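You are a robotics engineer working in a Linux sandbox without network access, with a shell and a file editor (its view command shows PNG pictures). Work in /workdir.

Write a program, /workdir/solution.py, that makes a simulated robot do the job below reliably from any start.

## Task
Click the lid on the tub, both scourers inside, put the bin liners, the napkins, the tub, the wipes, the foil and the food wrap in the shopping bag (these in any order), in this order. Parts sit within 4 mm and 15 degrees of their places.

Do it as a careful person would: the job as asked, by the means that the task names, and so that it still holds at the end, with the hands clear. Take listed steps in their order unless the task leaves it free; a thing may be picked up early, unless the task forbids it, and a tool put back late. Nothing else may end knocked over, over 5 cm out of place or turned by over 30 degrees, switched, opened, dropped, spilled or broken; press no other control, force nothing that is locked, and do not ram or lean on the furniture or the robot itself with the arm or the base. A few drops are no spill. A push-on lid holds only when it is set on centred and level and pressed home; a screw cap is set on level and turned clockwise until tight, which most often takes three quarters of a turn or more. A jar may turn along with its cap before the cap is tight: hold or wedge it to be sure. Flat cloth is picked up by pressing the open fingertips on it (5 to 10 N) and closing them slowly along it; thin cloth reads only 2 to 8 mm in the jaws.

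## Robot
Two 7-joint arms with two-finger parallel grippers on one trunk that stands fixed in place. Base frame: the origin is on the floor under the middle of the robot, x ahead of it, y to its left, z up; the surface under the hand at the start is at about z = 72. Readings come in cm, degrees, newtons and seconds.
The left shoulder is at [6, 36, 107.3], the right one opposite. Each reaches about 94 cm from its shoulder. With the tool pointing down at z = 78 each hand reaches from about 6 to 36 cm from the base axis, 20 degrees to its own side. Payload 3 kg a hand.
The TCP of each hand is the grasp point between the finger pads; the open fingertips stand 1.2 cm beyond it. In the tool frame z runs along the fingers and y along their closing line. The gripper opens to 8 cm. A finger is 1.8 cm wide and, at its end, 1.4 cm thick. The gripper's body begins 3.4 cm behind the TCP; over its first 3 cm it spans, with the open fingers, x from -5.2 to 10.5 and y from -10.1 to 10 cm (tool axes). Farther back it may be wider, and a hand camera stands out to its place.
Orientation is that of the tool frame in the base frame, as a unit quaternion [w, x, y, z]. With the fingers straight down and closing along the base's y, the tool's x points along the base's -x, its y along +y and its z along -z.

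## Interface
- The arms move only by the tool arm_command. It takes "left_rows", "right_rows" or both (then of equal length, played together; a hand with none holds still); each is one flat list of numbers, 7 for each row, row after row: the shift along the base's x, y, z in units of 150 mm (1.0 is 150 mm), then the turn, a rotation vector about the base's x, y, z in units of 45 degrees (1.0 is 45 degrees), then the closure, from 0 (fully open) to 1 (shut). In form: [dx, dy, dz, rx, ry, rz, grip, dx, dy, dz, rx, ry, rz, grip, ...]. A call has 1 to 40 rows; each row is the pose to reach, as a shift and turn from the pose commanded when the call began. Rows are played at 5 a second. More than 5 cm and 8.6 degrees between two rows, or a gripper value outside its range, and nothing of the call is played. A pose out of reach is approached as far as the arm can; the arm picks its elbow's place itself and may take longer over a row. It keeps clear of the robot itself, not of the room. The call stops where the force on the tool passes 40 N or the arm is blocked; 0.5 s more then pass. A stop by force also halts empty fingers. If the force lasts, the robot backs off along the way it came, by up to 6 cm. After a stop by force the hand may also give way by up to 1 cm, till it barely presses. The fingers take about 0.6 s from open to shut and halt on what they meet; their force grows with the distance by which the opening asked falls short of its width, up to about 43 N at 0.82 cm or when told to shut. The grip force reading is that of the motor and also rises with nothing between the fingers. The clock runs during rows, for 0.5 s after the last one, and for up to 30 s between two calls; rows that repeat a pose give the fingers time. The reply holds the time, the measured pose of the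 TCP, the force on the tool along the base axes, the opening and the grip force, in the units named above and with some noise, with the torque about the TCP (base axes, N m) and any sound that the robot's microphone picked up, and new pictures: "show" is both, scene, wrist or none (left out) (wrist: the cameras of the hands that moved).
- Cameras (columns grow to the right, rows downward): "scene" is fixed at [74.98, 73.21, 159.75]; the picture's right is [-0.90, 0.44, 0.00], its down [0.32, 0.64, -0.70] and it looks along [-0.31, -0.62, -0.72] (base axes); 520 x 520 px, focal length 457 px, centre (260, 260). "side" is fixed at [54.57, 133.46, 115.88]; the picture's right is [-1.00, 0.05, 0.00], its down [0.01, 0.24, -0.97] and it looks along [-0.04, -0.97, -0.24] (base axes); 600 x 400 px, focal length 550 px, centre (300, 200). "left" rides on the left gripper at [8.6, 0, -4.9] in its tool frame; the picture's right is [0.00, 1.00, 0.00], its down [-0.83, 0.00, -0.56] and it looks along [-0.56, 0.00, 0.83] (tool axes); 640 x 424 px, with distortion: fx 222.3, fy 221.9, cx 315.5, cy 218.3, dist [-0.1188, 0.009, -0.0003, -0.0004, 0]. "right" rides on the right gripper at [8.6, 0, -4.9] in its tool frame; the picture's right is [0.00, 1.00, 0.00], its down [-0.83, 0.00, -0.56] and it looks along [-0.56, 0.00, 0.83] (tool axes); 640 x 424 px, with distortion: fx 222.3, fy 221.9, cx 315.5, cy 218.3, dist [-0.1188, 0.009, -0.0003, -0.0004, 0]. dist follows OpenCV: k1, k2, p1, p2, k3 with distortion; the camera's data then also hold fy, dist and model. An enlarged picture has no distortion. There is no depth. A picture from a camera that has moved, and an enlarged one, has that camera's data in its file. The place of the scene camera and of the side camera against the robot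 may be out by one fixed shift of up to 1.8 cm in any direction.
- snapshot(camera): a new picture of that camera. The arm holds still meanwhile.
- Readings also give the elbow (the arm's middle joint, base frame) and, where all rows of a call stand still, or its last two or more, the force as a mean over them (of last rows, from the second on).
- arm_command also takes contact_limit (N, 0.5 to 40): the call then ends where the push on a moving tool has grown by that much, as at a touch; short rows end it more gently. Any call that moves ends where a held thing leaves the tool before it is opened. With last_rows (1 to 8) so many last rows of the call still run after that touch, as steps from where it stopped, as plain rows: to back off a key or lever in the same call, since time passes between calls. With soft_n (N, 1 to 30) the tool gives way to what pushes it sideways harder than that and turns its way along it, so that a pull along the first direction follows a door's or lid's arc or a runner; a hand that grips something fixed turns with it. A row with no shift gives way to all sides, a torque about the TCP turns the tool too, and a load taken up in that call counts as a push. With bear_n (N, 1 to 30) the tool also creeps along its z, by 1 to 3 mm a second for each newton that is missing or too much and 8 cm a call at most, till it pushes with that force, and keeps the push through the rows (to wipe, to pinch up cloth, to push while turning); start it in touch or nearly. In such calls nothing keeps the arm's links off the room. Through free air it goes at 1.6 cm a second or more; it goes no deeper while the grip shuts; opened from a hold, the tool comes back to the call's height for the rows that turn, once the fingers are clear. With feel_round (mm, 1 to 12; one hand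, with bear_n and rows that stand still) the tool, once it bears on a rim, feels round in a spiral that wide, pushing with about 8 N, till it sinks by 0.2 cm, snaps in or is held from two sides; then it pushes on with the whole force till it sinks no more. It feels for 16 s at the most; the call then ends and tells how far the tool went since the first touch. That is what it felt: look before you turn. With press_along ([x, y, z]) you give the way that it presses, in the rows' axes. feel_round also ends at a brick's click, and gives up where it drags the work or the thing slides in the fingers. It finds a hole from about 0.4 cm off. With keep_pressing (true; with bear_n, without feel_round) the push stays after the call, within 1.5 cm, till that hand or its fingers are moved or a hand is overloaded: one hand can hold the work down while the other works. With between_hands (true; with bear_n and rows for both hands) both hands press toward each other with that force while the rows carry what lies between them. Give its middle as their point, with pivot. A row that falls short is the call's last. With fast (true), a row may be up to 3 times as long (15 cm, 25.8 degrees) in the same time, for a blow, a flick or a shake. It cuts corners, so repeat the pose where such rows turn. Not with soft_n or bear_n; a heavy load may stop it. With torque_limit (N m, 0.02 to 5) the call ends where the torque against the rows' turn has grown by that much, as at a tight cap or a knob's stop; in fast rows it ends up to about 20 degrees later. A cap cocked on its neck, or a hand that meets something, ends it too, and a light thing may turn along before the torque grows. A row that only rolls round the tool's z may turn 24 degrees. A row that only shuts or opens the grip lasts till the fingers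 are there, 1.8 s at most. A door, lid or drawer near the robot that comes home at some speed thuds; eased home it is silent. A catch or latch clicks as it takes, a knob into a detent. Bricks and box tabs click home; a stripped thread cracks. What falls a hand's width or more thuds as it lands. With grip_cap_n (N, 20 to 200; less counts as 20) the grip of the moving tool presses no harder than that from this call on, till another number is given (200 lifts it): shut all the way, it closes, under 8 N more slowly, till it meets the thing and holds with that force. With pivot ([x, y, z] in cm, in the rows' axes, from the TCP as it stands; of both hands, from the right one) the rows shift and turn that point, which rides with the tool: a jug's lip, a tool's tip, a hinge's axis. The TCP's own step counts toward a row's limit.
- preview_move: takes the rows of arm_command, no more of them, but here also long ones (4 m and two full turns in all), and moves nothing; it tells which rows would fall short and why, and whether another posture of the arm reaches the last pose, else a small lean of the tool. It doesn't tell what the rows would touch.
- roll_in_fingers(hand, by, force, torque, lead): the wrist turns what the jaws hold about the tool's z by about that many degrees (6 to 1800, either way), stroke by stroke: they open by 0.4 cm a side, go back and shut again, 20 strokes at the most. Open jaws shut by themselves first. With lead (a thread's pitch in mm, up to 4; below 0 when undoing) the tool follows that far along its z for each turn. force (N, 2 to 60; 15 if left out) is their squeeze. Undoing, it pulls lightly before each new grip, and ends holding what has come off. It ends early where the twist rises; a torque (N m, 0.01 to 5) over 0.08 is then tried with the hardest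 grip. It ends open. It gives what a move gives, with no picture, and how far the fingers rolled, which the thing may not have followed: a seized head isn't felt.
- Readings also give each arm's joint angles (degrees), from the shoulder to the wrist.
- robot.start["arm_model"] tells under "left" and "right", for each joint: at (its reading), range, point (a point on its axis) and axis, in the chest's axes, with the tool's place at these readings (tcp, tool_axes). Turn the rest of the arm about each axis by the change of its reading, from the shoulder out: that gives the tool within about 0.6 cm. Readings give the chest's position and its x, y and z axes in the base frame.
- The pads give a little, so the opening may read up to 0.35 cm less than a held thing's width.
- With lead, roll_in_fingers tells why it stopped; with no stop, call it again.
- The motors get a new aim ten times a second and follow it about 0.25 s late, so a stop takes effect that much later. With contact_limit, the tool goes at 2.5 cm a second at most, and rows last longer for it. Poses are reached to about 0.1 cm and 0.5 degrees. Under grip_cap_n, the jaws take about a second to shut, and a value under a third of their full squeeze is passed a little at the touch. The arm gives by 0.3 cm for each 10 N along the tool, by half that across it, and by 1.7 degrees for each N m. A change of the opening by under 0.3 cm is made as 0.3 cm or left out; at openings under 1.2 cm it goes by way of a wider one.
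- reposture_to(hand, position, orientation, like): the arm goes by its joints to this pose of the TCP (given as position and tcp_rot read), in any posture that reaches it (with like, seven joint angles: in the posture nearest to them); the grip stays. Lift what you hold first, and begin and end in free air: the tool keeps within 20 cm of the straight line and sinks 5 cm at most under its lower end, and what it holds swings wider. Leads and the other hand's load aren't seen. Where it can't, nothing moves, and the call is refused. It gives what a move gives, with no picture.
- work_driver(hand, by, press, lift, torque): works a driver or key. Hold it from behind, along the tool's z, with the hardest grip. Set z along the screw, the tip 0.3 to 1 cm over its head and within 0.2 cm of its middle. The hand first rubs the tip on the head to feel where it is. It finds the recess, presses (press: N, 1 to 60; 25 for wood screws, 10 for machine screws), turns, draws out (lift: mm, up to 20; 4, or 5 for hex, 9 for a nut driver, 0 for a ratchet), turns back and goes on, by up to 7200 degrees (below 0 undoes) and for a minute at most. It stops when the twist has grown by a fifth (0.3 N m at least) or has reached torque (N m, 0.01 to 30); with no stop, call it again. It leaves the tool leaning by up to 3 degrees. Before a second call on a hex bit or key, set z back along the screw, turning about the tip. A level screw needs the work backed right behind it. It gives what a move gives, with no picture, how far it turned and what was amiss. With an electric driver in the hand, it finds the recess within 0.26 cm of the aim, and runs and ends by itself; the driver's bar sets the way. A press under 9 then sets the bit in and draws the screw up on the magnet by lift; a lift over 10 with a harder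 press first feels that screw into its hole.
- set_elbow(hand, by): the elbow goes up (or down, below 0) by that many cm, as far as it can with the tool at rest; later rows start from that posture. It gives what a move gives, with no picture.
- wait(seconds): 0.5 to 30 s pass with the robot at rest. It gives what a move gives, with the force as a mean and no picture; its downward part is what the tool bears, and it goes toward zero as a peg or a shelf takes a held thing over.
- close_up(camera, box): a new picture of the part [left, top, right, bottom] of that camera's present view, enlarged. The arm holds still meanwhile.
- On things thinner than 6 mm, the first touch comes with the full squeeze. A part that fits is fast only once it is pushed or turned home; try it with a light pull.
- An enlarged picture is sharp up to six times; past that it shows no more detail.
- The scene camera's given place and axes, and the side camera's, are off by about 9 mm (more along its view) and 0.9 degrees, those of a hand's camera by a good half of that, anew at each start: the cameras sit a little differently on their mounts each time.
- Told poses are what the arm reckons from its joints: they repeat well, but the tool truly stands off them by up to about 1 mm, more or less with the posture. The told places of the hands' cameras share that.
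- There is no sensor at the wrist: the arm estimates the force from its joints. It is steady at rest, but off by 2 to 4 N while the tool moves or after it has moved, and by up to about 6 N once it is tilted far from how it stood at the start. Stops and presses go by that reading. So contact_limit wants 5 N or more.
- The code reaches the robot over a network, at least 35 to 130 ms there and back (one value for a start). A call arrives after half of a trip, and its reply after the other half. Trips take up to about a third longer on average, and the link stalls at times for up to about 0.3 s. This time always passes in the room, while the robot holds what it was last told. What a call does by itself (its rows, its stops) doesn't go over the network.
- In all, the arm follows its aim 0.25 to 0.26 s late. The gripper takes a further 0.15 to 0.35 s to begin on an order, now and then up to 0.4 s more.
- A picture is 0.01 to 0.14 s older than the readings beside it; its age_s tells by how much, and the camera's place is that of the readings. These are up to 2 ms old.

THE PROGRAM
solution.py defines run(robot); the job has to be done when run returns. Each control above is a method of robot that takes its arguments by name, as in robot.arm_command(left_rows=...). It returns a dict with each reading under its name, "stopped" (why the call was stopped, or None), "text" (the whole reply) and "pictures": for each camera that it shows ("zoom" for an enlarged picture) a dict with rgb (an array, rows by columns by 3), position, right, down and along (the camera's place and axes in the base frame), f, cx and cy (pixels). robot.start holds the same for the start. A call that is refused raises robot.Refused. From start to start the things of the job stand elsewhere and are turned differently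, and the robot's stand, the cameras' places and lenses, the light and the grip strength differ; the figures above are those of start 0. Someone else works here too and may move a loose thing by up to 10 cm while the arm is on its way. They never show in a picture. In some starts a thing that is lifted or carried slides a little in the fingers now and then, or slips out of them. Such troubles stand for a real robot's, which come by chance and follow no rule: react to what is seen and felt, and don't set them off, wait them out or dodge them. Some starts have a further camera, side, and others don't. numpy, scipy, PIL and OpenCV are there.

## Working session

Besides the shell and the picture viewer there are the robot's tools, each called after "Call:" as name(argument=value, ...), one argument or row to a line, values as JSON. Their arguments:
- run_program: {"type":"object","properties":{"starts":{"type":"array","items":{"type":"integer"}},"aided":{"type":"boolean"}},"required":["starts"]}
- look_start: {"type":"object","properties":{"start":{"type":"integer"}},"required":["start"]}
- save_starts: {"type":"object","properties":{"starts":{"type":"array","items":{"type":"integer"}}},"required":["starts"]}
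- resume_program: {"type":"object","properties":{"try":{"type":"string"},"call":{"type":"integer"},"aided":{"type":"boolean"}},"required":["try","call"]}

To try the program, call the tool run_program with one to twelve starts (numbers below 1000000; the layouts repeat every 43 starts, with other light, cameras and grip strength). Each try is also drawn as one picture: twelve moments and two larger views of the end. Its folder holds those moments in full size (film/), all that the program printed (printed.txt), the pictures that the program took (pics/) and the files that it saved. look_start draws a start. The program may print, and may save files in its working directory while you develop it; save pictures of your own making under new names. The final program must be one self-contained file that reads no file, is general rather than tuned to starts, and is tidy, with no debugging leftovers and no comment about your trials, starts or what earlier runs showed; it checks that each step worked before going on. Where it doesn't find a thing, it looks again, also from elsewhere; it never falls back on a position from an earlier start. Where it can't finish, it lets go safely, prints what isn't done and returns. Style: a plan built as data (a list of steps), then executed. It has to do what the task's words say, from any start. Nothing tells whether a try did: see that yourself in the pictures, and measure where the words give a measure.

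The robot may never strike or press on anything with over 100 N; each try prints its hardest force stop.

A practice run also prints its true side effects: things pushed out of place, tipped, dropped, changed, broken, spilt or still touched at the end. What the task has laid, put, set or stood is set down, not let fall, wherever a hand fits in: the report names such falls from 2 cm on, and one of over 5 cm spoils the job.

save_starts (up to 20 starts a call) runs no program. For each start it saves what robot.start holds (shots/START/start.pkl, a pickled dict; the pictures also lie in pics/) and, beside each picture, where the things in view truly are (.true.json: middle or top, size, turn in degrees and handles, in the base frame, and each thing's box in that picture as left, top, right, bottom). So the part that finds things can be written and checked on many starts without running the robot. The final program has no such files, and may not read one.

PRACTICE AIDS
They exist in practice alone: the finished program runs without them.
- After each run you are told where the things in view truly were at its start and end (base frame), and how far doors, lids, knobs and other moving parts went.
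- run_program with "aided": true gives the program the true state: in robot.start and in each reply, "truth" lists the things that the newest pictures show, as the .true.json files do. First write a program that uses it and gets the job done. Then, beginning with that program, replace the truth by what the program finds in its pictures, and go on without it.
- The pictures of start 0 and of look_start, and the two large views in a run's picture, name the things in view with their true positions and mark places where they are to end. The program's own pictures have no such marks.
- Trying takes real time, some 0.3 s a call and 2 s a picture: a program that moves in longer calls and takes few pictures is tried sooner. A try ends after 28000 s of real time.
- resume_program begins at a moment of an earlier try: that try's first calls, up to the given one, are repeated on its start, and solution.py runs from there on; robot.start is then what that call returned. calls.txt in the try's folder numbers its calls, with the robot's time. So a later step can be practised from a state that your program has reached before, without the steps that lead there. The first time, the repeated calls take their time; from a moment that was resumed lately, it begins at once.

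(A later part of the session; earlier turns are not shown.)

```bash
cd /workdir && ls && wc -l src/* dev/* && cat src/a_geometry.py src/b_world.py
```

```text
dev
pics
runs
shots
solution.py
src
start0
  190 src/a_geometry.py
   92 src/b_world.py
  358 src/c_planner.py
  102 src/d_arms.py
  339 src/f_job.py
   50 dev/aided_eyes.py
   55 dev/base0.py
    8 dev/build.sh
   15 dev/cam.py
   18 dev/e1.py
   14 dev/e2.py
   24 dev/e3.py
   20 dev/e4.py
   35 dev/e5.py
   13 dev/e6.py
   43 dev/e7.py
   51 dev/feas.py
   12 dev/m.py
   28 dev/mock.py
    2 dev/mocksum.sh
   11 dev/mont.py
   28 dev/pack.py
   23 dev/pack2.py
   58 dev/trace.py
   18 dev/truths.py
   30 dev/x1.py
 1637 total
"""Close the scourer tub and pack the shopping bag.

Lengths are in cm, angles in degrees, forces in N, all in the robot's base frame.
"""
import heapq
from dataclasses import dataclass, field, replace
from functools import lru_cache
from itertools import count, islice, product

import cv2
import numpy as np
from scipy import ndimage
from scipy.optimize import least_squares
from scipy.spatial.transform import Rotation

# --------------------------------------------------------------------------- shapes

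TABLE_Z = 72.0
UP = np.array([0.0, 0.0, 1.0])


def vec(*values):
    return np.array(values, float)


def unit(v):
    return v / np.linalg.norm(v)


def about(axis, degrees):
    """Rotation matrix about axis 0, 1 or 2."""
    c, s = np.cos(np.radians(degrees)), np.sin(np.radians(degrees))
    i, j = (axis + 1) % 3, (axis + 2) % 3
    m = np.eye(3)
    m[i, i], m[i, j], m[j, i], m[j, j] = c, -s, s, c
    return m


def heading(yaw):
    return about(2, yaw)[:, 0]


def bearing(v):
    return np.degrees(np.arctan2(v[1], v[0]))


def nearest_turn(angle, to, period=360.0):
    return (angle - to + period / 2) % period - period / 2 + to


@lru_cache(maxsize=None)
def shell(xs, ys, zs, spacing):
    """Points on the surface of the box that spans the three ranges."""
    axes = [np.linspace(a, b, int(np.ceil(abs(b - a) / spacing)) + 1) for a, b in (xs, ys, zs)]
    points = np.array(list(product(*axes)))
    return points[((points == [xs[0], ys[0], zs[0]]) | (points == [xs[1], ys[1], zs[1]])).any(1)]


@dataclass(frozen=True, eq=False)
class Solid:
    """An upright box, or a roll lying along its length; yaw is the heading of the length."""
    centre: np.ndarray
    yaw: float
    size: np.ndarray
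    roll: bool = False

    @property
    def bottom(self):
        return self.centre[2] - self.size[2] / 2

    @property
    def top(self):
        return self.centre[2] + self.size[2] / 2

    def shifted(self, by):
        return replace(self, centre=self.centre + by)

    def outer(self, points):
        return np.asarray(points, float) @ about(2, self.yaw).T + self.centre

    def inner(self, points):
        return (np.asarray(points, float) - self.centre) @ about(2, self.yaw)

    def surface(self, spacing=2.5):
        half = self.size / 2
        points = shell(*zip(-half, half), spacing).copy()
        if self.roll:
            points[:, 1:] *= half[1] / np.maximum(np.hypot(*points[:, 1:].T), half[1])[:, None]
        return self.outer(points)

    def distance(self, points):
        """Signed distance from each point to the surface."""
        q = np.abs(self.inner(points))
        if self.roll:
            q = np.stack([q[..., 0], np.hypot(q[..., 1], q[..., 2])], -1) - self.size[:2] / 2
        else:
            q = q - self.size / 2
        return np.linalg.norm(np.maximum(q, 0), axis=-1) + np.minimum(q.max(-1), 0)

    def height_at(self, points):
        """Height of the upper side under each point; 0 beside the solid."""
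        q = np.abs(self.inner(points))
        half = self.size / 2
        rise = np.sqrt(np.maximum(half[1] ** 2 - q[:, 1] ** 2, 0)) if self.roll else half[2]
        return np.where((q[:, :2] < half[:2]).all(1), self.centre[2] + rise, 0.0)


def gap(points, solids):
    """Least distance from the points to any of the solids, counted up to 5 cm."""
    low, high = points.min(0) - 5.0, points.max(0) + 5.0
    near = [s for s in solids
            if np.linalg.norm(s.centre - s.centre.clip(low, high)) < np.linalg.norm(s.size) / 2]
    return min([5.0] + [solid.distance(points).min() for solid in near])


# --------------------------------------------------------------------------- the hand

FINGERS_DOWN = np.diag([-1.0, 1.0, -1.0])
MAX_OPENING = 8.0
CAMERA_AT = vec(8.6, 0.0, -4.9)
HAND_BODY = np.vstack([
    shell((-2.0, 2.0), (-10.1, 10.1), (-6.0, -3.4), 2.1),
    shell((-2.8, 2.8), (-10.1, 10.1), (-11.0, -6.5), 2.9),
    shell((-5.2, -3.0), (-1.8, 1.8), (-9.0, -5.0), 2.2),
    shell((7.3, 10.5), (-1.3, 1.3), (-8.0, -4.3), 2.0),
    shell((-2.8, 2.8), (-9.0, 9.0), (-15.0, -12.0), 3.0),
    shell((-4.0, 4.0), (-4.0, 4.0), (-24.0, -15.0), 4.0)])
FINGER = np.array([(x, y, z)
                   for z, ys in ((1.2, (0, 0.7, 1.45)), (0.4, (0, 1.45)), (-0.45, (0, 1.45)),
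                                 (-1.3, (1.0, 2.0)), (-2.1, (1.2, 2.55)), (-3.4, (1.2, 2.55)))
                   for y in ys for x in (-0.9, 0.9)])
SHOULDERS = {'left': vec(6.0, 36.0, 107.3), 'right': vec(6.0, -36.0, 107.3)}
WRIST_MIDDLE = {'left': -45.0, 'right': 45.0}


@dataclass(frozen=True, eq=False)
class Pose:
    """A pose of the TCP. Pitch leans the hand about its closing line and raises the camera."""
    at: np.ndarray
    yaw: float
    pitch: float = 0.0
    roll: float = 0.0

    @property
    def axes(self):
        return about(2, self.yaw) @ about(0, self.roll) @ about(1, self.pitch) @ FINGERS_DOWN

    def shifted(self, by):
        return replace(self, at=self.at + by)

    def level_with(self, z):
        return replace(self, at=vec(self.at[0], self.at[1], z))

    def towards(self, other, t):
        return Pose(*(a + t * (b - a) for a, b in zip(vars(self).values(), vars(other).values())))

    def away_from(self, other):
        """Distance and turn between two poses."""
        turn = vec(self.yaw - other.yaw, self.pitch - other.pitch, self.roll - other.roll)
        return np.linalg.norm(self.at - other.at), np.linalg.norm(turn)

    def fingers(self, opening):
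        finger = FINGER + [0, opening / 2, 0]
        return np.vstack([finger, finger * [1, -1, 1]]) @ self.axes.T + self.at

    def wrist(self, hand):
        """Centre of the wrist, and the way from the shoulder to it across the tool."""
        along = self.axes[:, 2]
        flange = self.at - 21.0 * along
        out = flange - SHOULDERS[hand]
        out = unit(out - along * (out @ along))
        return flange - 8.8 * out, out

    def body(self, hand):
        centre, out = self.wrist(hand)
        along = self.axes[:, 2]
        housing = centre + np.array(list(product((-5, 0, 5), (-5, 0, 5), (4.5,)))) @ [
            out, np.cross(along, out), along]
        return np.vstack([HAND_BODY @ self.axes.T + self.at, housing])

    def wound(self, hand):
        """The same pose, with its yaw counted the way the last joint can turn."""
        middle = bearing(self.at - SHOULDERS[hand]) + WRIST_MIDDLE[hand]
        return replace(self, yaw=nearest_turn(self.yaw, middle))

    def strain(self, hand):
        """0 for an easy pose, over 1 for one that the arm cannot take."""
        stretch = np.linalg.norm(self.wrist(hand)[0] - SHOULDERS[hand])
        twist = abs(self.wound(hand).yaw - bearing(self.at - SHOULDERS[hand]) - WRIST_MIDDLE[hand])
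        return max(0.0, (stretch - 62.0) / 9.0, (26.0 - stretch) / 6.5, (twist - 120.0) / 34.0)


# --------------------------------------------------------------------------- the things

@dataclass(frozen=True)
class Kind:
    size: tuple
    depth: float            # how far under its top the TCP takes it
    roll: bool = False

    def at(self, x, y, yaw, bottom=TABLE_Z):
        return Solid(vec(x, y, bottom + self.size[2] / 2), yaw, vec(*self.size), self.roll)


KINDS = {
    'tub': Kind((10.8, 5.8, 2.1), 0.5),
    'lid': Kind((10.8, 5.8, 2.9), 0.7),
    'closed tub': Kind((10.8, 5.8, 4.4), 2.1),
    'first scourer': Kind((4.2, 4.2, 3.4), 0.8),
    'second scourer': Kind((4.2, 4.2, 3.4), 0.8),
    'bin liners': Kind((8.5, 5.2, 5.2), 2.0, roll=True),
    'napkins': Kind((11.0, 5.6, 4.2), 1.0),
    'wipes': Kind((12.7, 5.9, 3.3), 1.3),
    'foil': Kind((21.5, 4.2, 4.2), 0.9),
    'food wrap': Kind((21.0, 4.2, 4.2), 1.5, roll=True),
}
SCOURERS = ('first scourer', 'second scourer')
POCKET_OFFSET = 2.38        # of each pocket from the middle of the tub
LID_SEAT = 1.5              # height of the step that the lid clicks down to
BAG = Kind((22.0, 32.0, 18.0), 0.0)
BAG_FLOOR = 0.3
HANDLE_SIZE = vec(13.6, 14.4, 6.0)
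TRAVEL_Z = 98.0


class Setback(Exception):
    """Something went wrong that another try may put right."""


@dataclass
class World:
    """What the robot believes about the table."""
    table: Solid = None
    bag: Solid = None
    loose: dict = field(default_factory=dict)       # things on the table
    packed: dict = field(default_factory=dict)      # things in the bag, in the bag's frame
    seated: dict = field(default_factory=dict)      # scourers in the tub: -1 or 1, the end

    def from_bag(self, solid):
        return replace(solid, centre=self.bag.outer(solid.centre), yaw=solid.yaw + self.bag.yaw)

    def pack(self, name, solid):
        self.packed[name] = replace(solid, centre=self.bag.inner(solid.centre),
                                    yaw=solid.yaw - self.bag.yaw)

    def contents(self):
        return [self.from_bag(solid) for solid in self.packed.values()]

    def handles(self):
        """The room that the handles take when both hang outwards."""
        reach = (BAG.size[0] + HANDLE_SIZE[0]) / 2
        return [self.from_bag(Solid(vec(side * reach, 0, 7.5), 0.0, HANDLE_SIZE)) for side in (-1, 1)]

    def furniture(self):
        """The sill along the table's far edge and the window behind it, with a margin."""
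        edge = self.table.size[0] / 2
        return [Solid(self.table.outer([edge + start + 20, 0, 0]), self.table.yaw, vec(40, 400, 2 * height))
                for start, height in ((-0.5, 5.7), (3.5, 150.0))]

    def others(self, *names):
        return [solid for name, solid in self.loose.items() if name not in names]

    def obstacles(self, *names):
        return self.others(*names) + [replace(self.bag, size=self.bag.size + 0.6)] + self.furniture()

    def on_table(self, solid, margin):
        corners = self.table.inner(solid.surface(50.0))[:, :2]
        return (np.abs(corners) < self.table.size[:2] / 2 - margin).all()

    def room_in_bag(self, points):
        """Least distance from the points under the rim to the bag's walls."""
        inside = self.bag.inner(points[points[:, 2] < self.bag.top + 0.5])
        return (self.bag.size[:2] / 2 - 0.1 - np.abs(inside[:, :2])).min(initial=5.0)

    def rested_in_bag(self, solid):
        """The solid lowered onto what is in the bag, and how far its middle is from tipping."""
        under = solid.outer(solid.size * shell((-0.5, 0.5), (-0.5, 0.5), (0.0, 0.0), 0.06))
        heights = np.max([np.full(len(under), TABLE_Z + BAG_FLOOR)]
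                         + [other.height_at(under) for other in self.contents()], axis=0)
        support = cv2.convexHull(under[heights > heights.max() - 0.35, :2].astype(np.float32))
        margin = cv2.pointPolygonTest(support, tuple(solid.centre[:2]), True)
        return solid.shifted(UP * (heights.max() - solid.bottom)), margin
```

```bash
cd /workdir && cat src/c_planner.py
```

```text
# --------------------------------------------------------------------------- planning

@dataclass(frozen=True)
class Grip:
    """How the hand sits on a level thing: along it, over its middle, and leaning."""
    along: float
    rise: float
    pitch: float

    def offset(self, yaw, roll):
        return about(2, yaw) @ about(0, roll) @ vec(self.along, 0, self.rise)

    def pose(self, solid, yaw, roll=0.0):
        return Pose(solid.centre + self.offset(yaw, roll), yaw, self.pitch, roll)

    def held(self, solid, pose):
        """Where the solid is with the hand at that pose."""
        return replace(solid, centre=pose.at - self.offset(pose.yaw, pose.roll), yaw=pose.yaw)


@dataclass(frozen=True, eq=False)
class Goal:
    """A place for a thing; `beside` names the things that it is meant to touch there."""
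    solid: Solid
    cost: float = 0.0
    in_bag: bool = False
    beside: tuple = ()


@dataclass(frozen=True, eq=False)
class Way:
    """Four poses that lead from the travel height down to a thing or its place."""
    cost: float
    hand: str
    high: Pose
    hover: Pose
    near: Pose
    end: Pose
    opening: float
    grip: Grip = None
    goal: Goal = None

    @property
    def poses(self):
        return [self.high, self.hover, self.near, self.end]


PITCHES = (0, 15, -15, 28, -28, 40)
ROLLS = (0, 10, -10, 20, -20, 29, -29)
SIDESTEPS = [vec(0, 0, 0)] + [8.0 * heading(angle) for angle in range(0, 360, 45)]


def tightness(clearance):
    return 4.0 * max(0.0, 1.2 - clearance) ** 2 if clearance > 0.05 else np.inf


def effort(hand, poses):
    strain = max(pose.strain(hand) for pose in poses)
    return 2.0 * strain ** 6 if strain < 1.0 else np.inf


def cheapest_first(rough, work_out):
    """Yield work_out(option) by rising cost, given (lower bound of the cost, option) pairs."""
    order = count()
    heap = sorted((cost, next(order), False, option) for cost, option in rough if cost < np.inf)
    while heap:
        cost, _, done, option = heapq.heappop(heap)
        if done:
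            yield cost, option
            continue
        extra, result = work_out(option)
        if extra < np.inf:
            heapq.heappush(heap, (cost + extra, next(order), True, result))


def between(start, end, spacing=3.5, angle=15.0):
    distance, turn = start.away_from(end)
    steps = int(np.ceil(max(distance / spacing, turn / angle, 1.0)))
    return [start.towards(end, (i + 1) / steps) for i in range(steps)]


class Planner:
    """Chooses hands, grips and ways that stay clear of everything the world knows of."""

    def __init__(self, world, arms):
        self.world, self.arms = world, arms

    def detour(self, hand, pose):
        distance, turn = self.arms.pose[hand].away_from(pose.wound(hand))
        return 0.004 * distance + 0.002 * turn

    def swept(self, hand, poses, opening, load=None):
        """Points of the hand, and of the (grip, solid) that it holds, at all the poses."""
        points = [part for pose in poses for part in (pose.body(hand), pose.fingers(opening))]
        if load:
            points += [load[0].held(load[1], pose).surface() for pose in poses]
        return np.vstack(points)

    def brushing(self, points):
        """Cost of coming close to the handles, which give way."""
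        depth = 0.0
        for handle in self.world.handles():
            level = handle.inner(points[(points[:, 2] > handle.bottom) & (points[:, 2] < handle.top + 3)])
            depth = (handle.size[:2] / 2 + 1.0 - np.abs(level[:, :2])).min(1).max(initial=depth)
        return 0.5 * depth + 0.1 * depth ** 2

    def way_down(self, hand, end, opening, obstacles, load=None):
        """The best way from the travel height to a pose near the table."""
        def work_out(step):
            near = end.shifted(3.6 * UP)
            hover = near.shifted(3.6 * UP + step)
            high = hover.level_with(TRAVEL_Z)
            poses = [end, near] + between(near, hover) + between(hover, high)
            cost = effort(hand, poses)
            if cost < np.inf:
                points = self.swept(hand, poses[2:], opening, load)
                cost += tightness(gap(points, obstacles)) + self.brushing(
                    np.vstack([points, end.body(hand), near.body(hand)]))
            return cost, (high, hover, near, end)

        rough = [(0.5 * step.any(), step) for step in SIDESTEPS]
        cost, poses = next(cheapest_first(rough, work_out), (np.inf, [end] * 4))
        return Way(cost, hand, *poses, opening)

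    def way_on_table(self, hand, grip, solid, end, ignored):
        """The way to take a solid from the table or to set it down there."""
        obstacles = self.world.obstacles(*ignored)
        width = solid.size[1]
        slack = min(1.3, (MAX_OPENING - width) / 2, gap(end.fingers(width), obstacles) / 2 + 0.1)
        body = end.body(hand)
        clearance = min(gap(body, obstacles), gap(body, [solid]) + 0.4, body[:, 2].min() - TABLE_Z)
        cost = tightness(clearance) + tightness(slack + 0.15)
        if cost == np.inf or slack < 0.25 or end.fingers(width + 2 * slack)[:, 2].min() < TABLE_Z + 0.12:
            return Way(np.inf, hand, *[end] * 4, width)
        way = self.way_down(hand, end, width + 2 * slack, obstacles, (grip, solid))
        return replace(way, cost=way.cost + cost, grip=grip)

    def way_in_bag(self, hand, grip, solid, end):
        """The way to set a solid down in the bag: in through the middle, then aside."""
        opening = solid.size[1] + 0.7
        contents = self.world.contents()
        body, fingers = end.body(hand), end.fingers(opening)
        outline = np.vstack([body, fingers, solid.surface()])
        clearance = min(self.world.room_in_bag(outline), gap(body, contents + [solid]) + 0.2,
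                        gap(fingers, contents) + 0.4, body[:, 2].min() - TABLE_Z - BAG_FLOOR)
        if clearance < 0.05:
            return Way(np.inf, hand, *[end] * 4, opening)
        inward = (self.world.bag.centre - solid.centre) * [1, 1, 0]
        step = max((inward * part for part in (0.0, 0.15, 0.3)),
                   key=lambda step: self.world.room_in_bag(outline + step))
        clear_of = max([solid.bottom] + [other.top for other in contents])
        near = end.shifted(UP * max(2.0, clear_of + 0.8 - solid.bottom))
        hover = near.shifted(step + UP)
        high = hover.level_with(TRAVEL_Z)
        cost = tightness(clearance) + effort(hand, [high, hover, end])
        return Way(cost, hand, high, hover, near, end, opening, grip)

    def ways_to_put(self, name, hand, grip, goals):
        """Ways to set down the thing as it is held, the best first."""
        def work_out(option):
            goal, end = option
            if goal.in_bag:
                way = self.way_in_bag(hand, grip, goal.solid, end)
            else:
                way = self.way_on_table(hand, grip, goal.solid, end, (name,) + goal.beside)
            return way.cost, replace(way, goal=goal)

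        rough = []
        for goal, flip in product(goals, (0, 180)):
            for roll in ROLLS if goal.solid.roll and goal.in_bag else (0,):
                end = grip.pose(goal.solid, goal.solid.yaw + flip, roll).wound(hand)
                if end.strain(hand) < 1.0:
                    rough.append((goal.cost + 0.01 * abs(roll) + self.detour(hand, end), (goal, end)))
        return (replace(way, cost=cost) for cost, way in cheapest_first(rough, work_out))

    def ways_to_take(self, name, solid, goals=None):
        """Ways to take the thing, each with a way to set it down at one of the goals."""
        @lru_cache(maxsize=None)
        def onward(hand, grip):
            return next(self.ways_to_put(name, hand, grip, goals), None)

        def work_out(option):
            hand, grip, end = option
            take = self.way_on_table(hand, grip, solid, end, (name,))
            if goals is None or take.cost == np.inf:
                return take.cost, (take, None)
            put = onward(hand, grip)
            return (take.cost + put.cost if put else np.inf), (take, put)

        ball = name in SCOURERS
        yaws = range(0, 360, 30) if ball else (solid.yaw, solid.yaw + 180)
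        spare = solid.size[0] / 2 - 2.5
        shifts = [s for s in (0, 1.2, -1.2, 2.5, -2.5, 5, -5) if abs(s) <= max(spare, 0)]
        rise = solid.size[2] / 2 - KINDS[name].depth
        rough = []
        for hand, yaw, shift, pitch, roll in product(SHOULDERS, yaws, shifts, PITCHES,
                                                     ROLLS if solid.roll else (0,)):
            grip = Grip(shift, rise, pitch)
            end = grip.pose(solid, yaw, roll).wound(hand)
            if end.strain(hand) < 1.0:
                cost = 0.04 * abs(pitch) + 0.03 * abs(roll) + 0.3 * abs(shift) + self.detour(hand, end)
                rough.append((cost + 0.3 * (hand != self.arms.working), (hand, grip, end)))
        return cheapest_first(rough, work_out)

    def transfer(self, name, goals, limit=np.inf):
        """The best way to take the thing to a goal that the arm can really follow, or None."""
        for cost, (take, put) in islice(self.ways_to_take(name, self.world.loose[name], goals), 12):
            if cost > limit:
                break
            if self.arms.can_follow(take.hand, take.poses + [take.high] + put.poses):
                return take
        return None

    def placement(self, name, hand, grip, goals):
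        ways = islice(self.ways_to_put(name, hand, grip, goals), 8)
        return next((way for way in ways if self.arms.can_follow(hand, way.poses)), None)

    def bag_goals(self, solid, slot, anywhere=False):
        """Steady places in the bag near a slot (x, y, yaw, layer height) of the bag's frame."""
        x, y, yaw, height = slot
        xs, ys, turns = (0, 0.8, -0.8), (0, 0.8, -0.8), (0, 7, -7)
        places = [(x + dx, y + dy, yaw + turn) for dx, dy, turn in product(xs, ys, turns)]
        if anywhere:
            places = product(np.arange(-4.5, 5, 1.5), np.arange(-9, 9.1, 1.5), range(0, 180, 15))
        goals = []
        for u, v, angle in places:
            there = self.world.from_bag(replace(solid, centre=vec(u, v, 0), yaw=angle))
            clearance = self.world.room_in_bag(there.surface(50.0))
            if clearance < 0.2:
                continue
            there, margin = self.world.rested_in_bag(there)
            over = max(0.0, there.bottom - TABLE_Z - BAG_FLOOR - height)
            off = np.hypot(u - x, v - y) + 0.1 * abs(nearest_turn(angle, yaw, 180) - yaw)
            cost = min(1.2 * off, 3.0) + over + tightness(margin / 1.6)
            if cost < np.inf and there.top < self.world.bag.top - 1:
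                goals.append(Goal(there, cost, in_bag=True))
        return sorted(goals, key=lambda goal: goal.cost)[:60]

    def is_handy(self, name, solid, hand):
        """Whether that hand can come straight down on the solid with room to spare."""
        grip = Grip(0.0, solid.size[2] / 2 - KINDS[name].depth, 0.0)
        ends = [grip.pose(solid, solid.yaw + flip).wound(hand) for flip in (0, 180)]
        return any(self.way_on_table(hand, grip, solid, end, (name,)).cost < 1.5
                   for end in ends if end.strain(hand) < 0.8)

    def free_spots(self, name, solid, hands):
        """Places on the table, near where the solid is, that are handy for one of the hands."""
        def work_out(there):
            free = (self.world.on_table(there, 2.5)
                    and gap(there.surface(), self.world.obstacles(name)) > 2.5
                    and any(self.is_handy(name, there, hand) for hand in hands))
            return (0.0 if free else np.inf), there

        table = self.world.table
        xs, ys = (np.arange(-half + 6, half - 5, 4.0) for half in table.size[:2] / 2)
        rough = []
        for x, y, yaw in product(xs, ys, range(0, 180, 30)):
            there = replace(solid, centre=table.outer([x, y, solid.size[2] / 2]), yaw=yaw)
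            rough.append((0.04 * np.linalg.norm((there.centre - solid.centre)[:2]), there))
        return [Goal(there, cost) for cost, there in islice(cheapest_first(rough, work_out), 80)]

    def shove(self, name):
        """A way down behind the thing, or into the tub's pockets, and a push that frees it."""
        solid = self.world.loose[name]
        firm = self.world.others(name) + self.world.furniture()
        yielding = [replace(self.world.bag, size=self.world.bag.size - 3.0)]

        def work_out(option):
            hand, end, push = option
            body = end.body(hand)
            points = np.vstack([body, end.fingers(opening)])
            if body[:, 2].min() < TABLE_Z + 0.4 or gap(points, firm + yielding) < 0.1:
                return np.inf, None
            way = self.way_down(hand, end, opening, firm + yielding)
            cost = way.cost + 2.0 * max(0.0, 0.5 - gap(points, [self.world.bag]))
            cost += effort(hand, [end.shifted(push)])
            cost += tightness(gap(np.vstack([points + push, points + push + 6 * UP]), firm[-2:] + yielding))
            if cost == np.inf or not self.world.on_table(solid.shifted(push), 1.0):
                return np.inf, None
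            return cost + onward(tuple(push)), (way, push)

        @lru_cache(maxsize=None)
        def onward(push):
            there = solid.shifted(push)
            crowding = max(0.0, 0.5 - gap(there.surface(1.5), self.world.others(name)))
            return 2.0 * crowding + next(self.ways_to_take(name, there), (np.inf,))[0]

        opening = 3.4 if name == 'tub' else min(4.8, solid.size[0] - 3.0)
        rough = []
        for hand, side, flip, lean, length in product(SHOULDERS, (90, -90), (0, 180), (0, 15, 25, 35),
                                                      (4.0, 6.0, 8.5)):
            direction = heading(solid.yaw + side)
            behind = solid.size[1] / 2 + 1.2 - 0.022 * lean - 0.3 * solid.roll
            height = solid.size[2] * 0.85 if solid.roll else max(2.3, solid.size[2] * 0.6)
            if name == 'tub':
                behind, height = -0.022 * lean, 2.0
            at = solid.centre - behind * direction + UP * (height - solid.size[2] / 2)
            end = Pose(at, solid.yaw + side + flip, -lean if flip else lean).wound(hand)
            if end.strain(hand) < 1.0:
                rough.append((0.02 * lean + 0.15 * length, (hand, end, length * direction)))
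        for _, (way, push) in islice(cheapest_first(rough, work_out), 8):
            if self.arms.can_follow(way.hand, way.poses + [way.end.shifted(push)]):
                return way, push
        return None

    def handle_arc(self):
        """A hand and the poses that swing the near handle from over the opening to outside."""
        arc = [(15, 100, 0), (15, 87, 0), (10, 93, 0.1), (4, 97.5, 0.3), (-2, 98, 0.5), (-7, 95, 0.75),
               (-10, 91, 1), (-11, 88, 1), (-9, 102, 1)]
        bag = self.world.bag
        rough = []
        for hand, side, pitch, turned in product(SHOULDERS, (1, -1), (0, 20, -20), (False, True)):
            first = Pose(bag.centre, bag.yaw + 90 * side, pitch, 20 * side).wound(hand)
            last = replace(first, roll=0)
            if turned:
                last = replace(last, yaw=first.yaw - 90 * side, pitch=45)
            poses = [replace(first.towards(last, t),
                             at=bag.outer([x - bag.size[0] / 2, 0, z - bag.centre[2]]))
                     for x, z, t in arc]
            cost = effort(hand, poses) + 0.1 * abs(pitch) + turned + self.detour(hand, poses[0])
            rough.append((cost, (hand, poses)))
        options = cheapest_first(rough, lambda option: (0.0 if self.arms.can_follow(*option) else np.inf,
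                                                        option))
        return next(options, (None, None))[1]

    def viewpoint(self, target, height, avoid=(), hands=tuple(SHOULDERS)):
        """A hand and a pose that look down at the target, away from earlier camera places."""
        rough = []
        for hand, back, yaw in product(hands, (0.15, 0.35, 0.6), range(0, 360, 30)):
            camera = vec(target[0], target[1], TABLE_Z + height) - back * height * heading(yaw)
            pose = Pose(camera - about(2, yaw) @ FINGERS_DOWN @ CAMERA_AT, yaw).wound(hand)
            cost = effort(hand, [pose]) + back + 2 * self.detour(hand, pose)
            cost += 0.3 * (hand != self.arms.working)
            cost += sum(0.15 * max(0.0, 20.0 - np.linalg.norm(camera - other)) for other in avoid)
            rough.append((cost, (hand, pose, camera)))

        def work_out(option):
            hand, pose, camera = option
            cost = 0.0
            if self.world.table:
                cost += tightness(gap(pose.body(hand), self.world.furniture()) - 2.0)
            if self.world.bag and self.world.bag.distance(target) > 0:
                sight = camera + np.linspace(0, 0.9, 30)[:, None] * (target - camera)
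                cost += 1.5 * max(0.0, 2.0 - gap(sight, [self.world.bag]))
                cost += 0.4 * max(0.0, 2.0 - gap(sight, self.world.handles()))
            return cost, (hand, pose)

        options = (option for _, option in islice(cheapest_first(rough, work_out), 8))
        return next(((hand, pose) for hand, pose in options if self.arms.can_follow(hand, [pose])), None)

    def is_clear(self, hand, start, end, opening, name=None, load=None):
        """Whether the hand may go straight from one pose to the other."""
        poses = between(start, end)
        points = self.swept(hand, poses, opening, load)
        return (effort(hand, poses) < np.inf and gap(points, self.world.obstacles(name)) > 1.0
                and gap(points, self.world.handles()) > 0.5)
```

```bash
cd /workdir && cat src/d_arms.py src/f_job.py
```

```text
# --------------------------------------------------------------------------- moving

GRIP_FORCE = 20
TOUCH_FORCE = 8
PARKED = {'left': Pose(vec(32, 48, 134), 0.0), 'right': Pose(vec(32, -48, 134), 0.0)}


class Arms:
    """Turns poses into rows and keeps the latest readings."""

    def __init__(self, robot):
        self.robot = robot
        self.closure = dict.fromkeys(SHOULDERS, 0.0)
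        self.working = None
        self.pose = {}
        self.read(robot.start)

    def read(self, reply):
        self.reply = reply
        for hand in SHOULDERS:
            w, x, y, z = reply[hand + '_tcp_rot']
            turn = Rotation.from_quat([x, y, z, w]) * Rotation.from_matrix(FINGERS_DOWN.T)
            yaw, roll, pitch = turn.as_euler('ZXY', degrees=True)
            self.pose[hand] = Pose(vec(*reply[hand + '_position']), yaw, pitch, roll).wound(hand)

    def width(self, hand):
        return self.reply[hand + '_grip_width']

    def rows(self, hand, poses):
        start = self.pose[hand]
        rows = [[*(pose.at - start.at) / 15,
                 *Rotation.from_matrix(pose.axes @ start.axes.T).as_rotvec(degrees=True) / 45,
                 self.closure[hand]] for pose in poses]
        return {hand + '_rows': [float(value) for row in rows for value in row]}

    def can_follow(self, hand, poses):
        path, last = [], self.pose[hand]
        for pose in poses:
            steps = int(np.ceil(last.away_from(pose)[1] / 70 + 1e-6))
            path += [last.towards(pose, (i + 1) / steps) for i in range(steps)]
            last = pose
        try:
            return 'fall short' not in self.robot.preview_move(**self.rows(hand, path))['text']
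        except self.robot.Refused:
            return False

    def play(self, hand, poses, **options):
        """Play one row for each pose; returns why the arm stopped early, or None."""
        while poses:
            reach = [abs(pose.yaw - self.pose[hand].yaw) < 150 for pose in poses[:40]] + [False]
            batch = max(1, reach.index(False))
            self.read(self.robot.arm_command(**self.rows(hand, poses[:batch]), **options))
            if self.reply['stopped']:
                return self.reply['stopped']
            poses = poses[batch:]
        return None

    def move(self, hand, *poses, step=4.5, **options):
        """Go through the poses, easing into each; returns why the arm stopped early, or None."""
        path, last = [], self.pose[hand]
        for pose in poses:
            distance, turn = last.away_from(pose)
            needed = max(distance / step, turn / 7.0)
            if distance < 0.03 and turn < 0.2:
                continue
            for rows in count(1):
                pace = np.minimum(1.0, 0.5 * np.minimum(np.arange(rows) + 1, rows - np.arange(rows)))
                if pace.sum() >= needed:
                    break
            path += [last.towards(pose, t) for t in pace.cumsum() / pace.sum()]
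            last = pose
        return self.play(hand, path, **options)

    def go(self, hand, *poses, step=4.5):
        """Move through free air."""
        stopped = self.move(hand, *poses, step=step)
        if stopped:
            raise Setback(f'the {hand} hand stopped: {stopped}')

    def feel(self, hand, pose, step=0.35, force=TOUCH_FORCE):
        """Move slowly till the pose or a touch; returns how far short of the pose the hand is."""
        self.move(hand, pose, step=step, contact_limit=force)
        return self.pose[hand].away_from(pose)[0]

    def open(self, hand, opening):
        self.closure[hand] = float(np.clip(1 - opening / MAX_OPENING, 0, 1))
        self.play(hand, [self.pose[hand]] * 2, grip_cap_n=GRIP_FORCE)

    def shut(self, hand):
        self.closure[hand] = 1.0
        self.play(hand, [self.pose[hand]] * 4, grip_cap_n=GRIP_FORCE)
        return self.width(hand)

    def use(self, hand):
        """Make way for that hand by parking the other."""
        if hand != self.working:
            other = 'left' if hand == 'right' else 'right'
            pose = self.pose[other]
            self.go(other, pose.level_with(max(pose.at[2], TRAVEL_Z)), PARKED[other])
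            self.working = hand


# --------------------------------------------------------------------------- the job

TRIES = 6


class Job:
    def __init__(self, robot):
        self.world = World()
        self.arms = Arms(robot)
        self.planner = Planner(self.world, self.arms)
        self.eyes = Eyes(robot, self.world, self.arms)
        self.way = None         # the way that the working hand has come down
        self.load = None        # what it holds

    # ---- getting about

    def leave(self):
        """Bring the working hand back up to the travel height."""
        hand = self.arms.working
        if hand and self.arms.pose[hand].at[2] < TRAVEL_Z - 1:
            pose = self.arms.pose[hand]
            ahead = self.way.poses[-2::-1] if self.way else [pose.level_with(TRAVEL_Z)]
            self.arms.go(hand, *[p for p in ahead if p.at[2] > pose.at[2] + 0.2], step=3.5)
        self.way = None

    def travel(self, hand, pose):
        self.leave()
        self.arms.use(hand)
        self.arms.go(hand, pose)

    def approach(self, choose):
        """Go to the way that choose() gives, looking and choosing anew until it holds."""
        looked = False
        for _ in range(8):
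            way = choose()
            if way is None:
                return None
            hand, here = way.hand, self.arms.pose[way.hand]
            in_bag = way.goal and way.goal.in_bag
            lookout = way.high if in_bag else way.hover
            distance, turn = here.away_from(lookout)
            if looked and hand == self.arms.working and distance < 2.0 and turn < 10:
                self.arms.go(hand, lookout)
                self.way = way
                return way
            name, load = (self.load.name, (self.load.grip, self.load.solid)) if self.load else (None, None)
            low = hand == self.arms.working and here.at[2] < TRAVEL_Z - 1 and not in_bag
            distance, turn = here.away_from(way.high)
            if looked and hand == self.arms.working and distance < 6.0 and turn < 20 and not in_bag:
                self.arms.go(hand, way.high, way.hover)
                self.way = way
            elif low and self.planner.is_clear(hand, here, way.hover, self.arms.width(hand), name, load):
                self.arms.go(hand, way.hover)
                self.way = way
            else:
                self.travel(hand, way.high)
            if not self.load and abs(self.arms.width(hand) - MAX_OPENING) > 0.5 and not self.way:
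                self.arms.open(hand, MAX_OPENING)
            self.eyes.observe(hand, self.load)
            looked = True
        raise Setback('the place keeps changing')

    # ---- finding things

    def look_at(self, target, height, avoid=()):
        """Look down at a point from somewhere new; returns where the camera was."""
        self.leave()
        view = self.planner.viewpoint(target, height, avoid)
        if view is None:
            return None
        self.travel(*view)
        return self.eyes.observe(view[0], self.load)

    def survey(self):
        self.eyes.first_look()
        for side in (1, -1):
            self.look_at(self.world.bag.outer([8, 33 * side, -9]), 45)

    def find(self, name):
        if name not in self.world.loose:
            raise Setback(f'the {name} cannot be found')
        return self.world.loose[name]

    # ---- taking and setting down

    def take(self, name, goals, limit=np.inf):
        """Take the thing in a grip that also serves one of the goals(); False if there is none."""
        def choose():
            self.find(name)
            return self.planner.transfer(name, goals(), limit)

        way = self.approach(choose)
        if way is None:
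            return False
        hand, solid = way.hand, self.world.loose[name]
        self.arms.open(hand, way.opening)
        self.arms.go(hand, way.near, step=2.5)
        if self.arms.feel(hand, way.end) > 0.35:
            raise Setback(f'the fingers met something over the {name}')
        width = self.arms.shut(hand)
        if abs(width - solid.size[1] + 0.2) > 0.8:
            self.arms.open(hand, way.opening)
            raise Setback(f'the grip on the {name} reads {width} cm')
        self.load = Load(name, self.world.loose.pop(name), way.grip, width)
        self.arms.go(hand, way.near, way.hover, step=2.0)
        return True

    def bring(self, goals):
        """Carry the load to just over one of the goals(); returns the way, or None."""
        hand = self.arms.working

        def choose():
            if self.arms.width(hand) < self.load.width - 1.5:
                raise Setback(f'the {self.load.name} slipped out')
            return self.planner.placement(self.load.name, hand, self.load.grip, goals())

        way = self.approach(choose)
        if way:
            self.arms.go(hand, way.hover, way.near, way.end.shifted(1.2 * UP), step=2.5)
        return way

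    def release(self, way):
        """Let go and draw back; returns where the thing was left."""
        solid = self.load.grip.held(self.load.solid, self.arms.pose[way.hand])
        self.arms.open(way.hand, way.opening)
        self.load = None
        self.arms.go(way.hand, way.near, step=1.5)
        self.arms.go(way.hand, way.hover, step=2.5)
        return solid

    def set_down(self, goals):
        """Set the load down at one of the goals(); False if the hand can reach none."""
        name = self.load.name
        way = self.bring(goals)
        if way is None:
            return False
        self.arms.feel(way.hand, way.end.shifted(0.05 * UP), step=0.25)
        solid = self.release(way)
        if way.goal.in_bag:
            self.world.pack(name, solid)
            self.leave()
        else:
            self.world.loose[name] = replace(solid, centre=way.goal.solid.centre)
        self.eyes.observe(way.hand)
        return True

    def put_aside(self, hands=tuple(SHOULDERS)):
        load = self.load
        here = load.grip.held(load.solid, self.arms.pose[self.arms.working])
        spots = self.planner.free_spots(load.name, here, hands)
        if not self.set_down(lambda: spots):
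            raise Setback(f'there is no free place for the {load.name}')

    def make_handy(self, name, hands):
        """Move the thing to where one of the hands has free access: carry it, or else push it."""
        spots = self.planner.free_spots(name, self.find(name), hands)
        if self.take(name, lambda: spots, limit=12.0):
            if not self.set_down(lambda: spots):
                self.put_aside()
            return
        plan = self.planner.shove(name)
        if plan is None:
            raise Setback(f'no hand can get at the {name}')
        way, push = plan
        self.travel(way.hand, way.high)
        self.arms.open(way.hand, way.opening)
        self.way = way
        self.arms.go(way.hand, way.hover, way.near, step=2.5)
        if self.arms.feel(way.hand, way.end) < 0.8:
            self.arms.feel(way.hand, way.end.shifted(push), step=0.5, force=10)
            self.world.loose[name] = self.world.loose[name].shifted(push)
            self.arms.go(way.hand, self.arms.pose[way.hand].shifted(6 * UP - 0.5 * unit(push)), step=2.0)
            self.way = None
        self.leave()
        self.eyes.observe(way.hand)

    def fetch(self, name, goals):
        """Get the thing into a hand that can take it to one of the goals()."""
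        for _ in range(4):
            if self.load or self.take(name, goals, limit=7.0):
                return
            grip = Grip(0.0, self.find(name).size[2] / 2 - KINDS[name].depth, 0.0)
            able = [hand for hand in SHOULDERS
                    if next(self.planner.ways_to_put(name, hand, grip, goals()), None)] or list(SHOULDERS)
            if any(self.planner.is_handy(name, self.find(name), hand) for hand in able):
                break
            self.make_handy(name, able)
        if not self.take(name, goals):
            raise Setback(f'no hand can take the {name} to its place')

    # ---- the steps of the plan

    def make_room_for_tub(self):
        for _ in range(4):
            tub = self.find('tub')
            if any(self.planner.is_handy('tub', tub, hand) for hand in SHOULDERS):
                return
            self.make_handy('tub', tuple(SHOULDERS))
        raise Setback('the tub cannot be brought into the open')

    def seat_scourer(self, name):
        def pockets():
            tub = self.find('tub')
            places = [tub.outer([end * POCKET_OFFSET, 0, 0]) for end in (1, -1)]
            taken = [tub.outer([end * POCKET_OFFSET, 0, 0]) for end in self.world.seated.values()]
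            return [Goal(KINDS[name].at(x, y, tub.yaw, TABLE_Z + 0.9), beside=('tub',))
                    for x, y, z in places if all(np.linalg.norm(t - [x, y, z]) > 1 for t in taken)]

        if not self.load:
            self.make_room_for_tub()
        self.fetch(name, pockets)
        way = self.bring(pockets)
        if way is None:
            raise Setback('the tub is out of reach')
        self.arms.feel(way.hand, way.end, step=0.25)
        solid = self.release(way)
        self.world.seated[name] = np.sign(self.world.loose['tub'].inner(solid.centre)[0])
        self.eyes.observe(way.hand)

    def click_lid(self):
        def seat():
            tub = self.find('tub')
            return [Goal(KINDS['lid'].at(*tub.centre[:2], tub.yaw, TABLE_Z + LID_SEAT), beside=('tub',))]

        if not self.load:
            self.make_room_for_tub()
        self.fetch('lid', seat)
        way = self.bring(seat)
        if way is None:
            raise Setback('the tub is out of reach')
        self.arms.feel(way.hand, way.end.shifted(-0.9 * UP), step=0.2, force=25)
        clicked = 'snap' in self.arms.reply['text']
        tub = self.world.loose['tub']
        self.release(way)
        if not clicked:
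            self.arms.shut(way.hand)
            top = replace(way.end, at=vec(*tub.centre[:2], TABLE_Z + 4.4 + 1.2), pitch=0)
            self.arms.go(way.hand, top.shifted(2 * UP))
            self.arms.feel(way.hand, top.shifted(-1.2 * UP), step=0.2, force=38)
            clicked = 'snap' in self.arms.reply['text']
            self.arms.go(way.hand, way.hover)
            self.arms.open(way.hand, MAX_OPENING)
        print('clicked', clicked)
        del self.world.loose['tub']
        self.world.loose['closed tub'] = KINDS['closed tub'].at(*tub.centre[:2], tub.yaw)
        self.eyes.observe(way.hand)

    def fold_handle_out(self):
        self.look_at(self.world.bag.centre, 45)
        plan = self.planner.handle_arc()
        if plan is None:
            raise Setback('no hand reaches the handle')
        hand, (above, pinch, *arc, clear) = plan
        self.travel(hand, above)
        self.arms.open(hand, 5.6)
        self.arms.go(hand, pinch, step=2.5)
        print('pinch', self.arms.shut(hand))
        self.arms.play(hand, [pose for a, b in zip([pinch] + arc, arc) for pose in between(a, b, 2.0, 7.0)])
        self.arms.open(hand, MAX_OPENING)
        self.arms.go(hand, clear, step=2.5)
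        self.look_at(self.world.bag.centre, 45)

    def put_in_bag(self, name, slot):
        def places():
            solid = self.load.solid if self.load else self.find(name)
            return self.planner.bag_goals(solid, slot) or self.planner.bag_goals(solid, slot, anywhere=True)

        self.fetch(name, places)
        if not self.set_down(places):
            if not self.set_down(lambda: self.planner.bag_goals(self.load.solid, slot, anywhere=True)):
                raise Setback(f'there is no room for the {name} in the bag')

    def withdraw(self):
        self.leave()
        if self.arms.working:
            self.arms.go(self.arms.working, PARKED[self.arms.working])

    # ---- carrying the plan out

    def recover(self):
        """After a setback: hold nothing, stand clear and know where things are."""
        hand = self.arms.working
        if self.load and self.arms.width(hand) > self.load.width - 1.5:
            self.put_aside()
        elif self.load:
            self.load = None
            self.arms.open(hand, MAX_OPENING)
        self.leave()
        self.eyes.observe(hand)
        for side in (1, -1):
            self.look_at(self.world.bag.outer([8, 33 * side, -9]), 45)

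    def carry_out(self, step, arguments):
        for attempt in range(TRIES):
            try:
                if attempt:
                    self.recover()
                step(self, *arguments)
                return True
            except Setback as setback:
                print(f'Setback: {setback}')
        return False


@dataclass
class Load:
    """The thing in the working hand."""
    name: str
    solid: Solid
    grip: Grip
    width: float


# A slot is x, y and heading in the bag's frame, and the height of its layer. The hand is nearly
# as wide as the bag, so the things lie crosswise in three layers about the middle.
PLAN = [
    ('find the things', Job.survey),
    ('seat the first scourer', Job.seat_scourer, 'first scourer'),
    ('seat the second scourer', Job.seat_scourer, 'second scourer'),
    ('click the lid on', Job.click_lid),
    ('fold the handle out of the way', Job.fold_handle_out),
    ('bag the food wrap', Job.put_in_bag, 'food wrap', (0.5, -6.9, 39, 0.0)),
    ('bag the bin liners', Job.put_in_bag, 'bin liners', (-2.8, 8.0, 44, 0.0)),
    ('bag the foil', Job.put_in_bag, 'foil', (0.0, 0.8, 42, 0.0)),
    ('bag the tub', Job.put_in_bag, 'closed tub', (-3.0, -4.4, 157, 4.2)),
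    ('bag the napkins', Job.put_in_bag, 'napkins', (4.1, 2.5, 0, 4.2)),
    ('bag the wipes', Job.put_in_bag, 'wipes', (0.2, -0.2, 48, 8.6)),
    ('withdraw the hands', Job.withdraw),
]


def run(robot):
    job = Job(robot)
    for index, (title, step, *arguments) in enumerate(PLAN):
        if not job.carry_out(step, arguments):
            print('Not done:', '; '.join(title for title, *_ in PLAN[index:]))
            return
```

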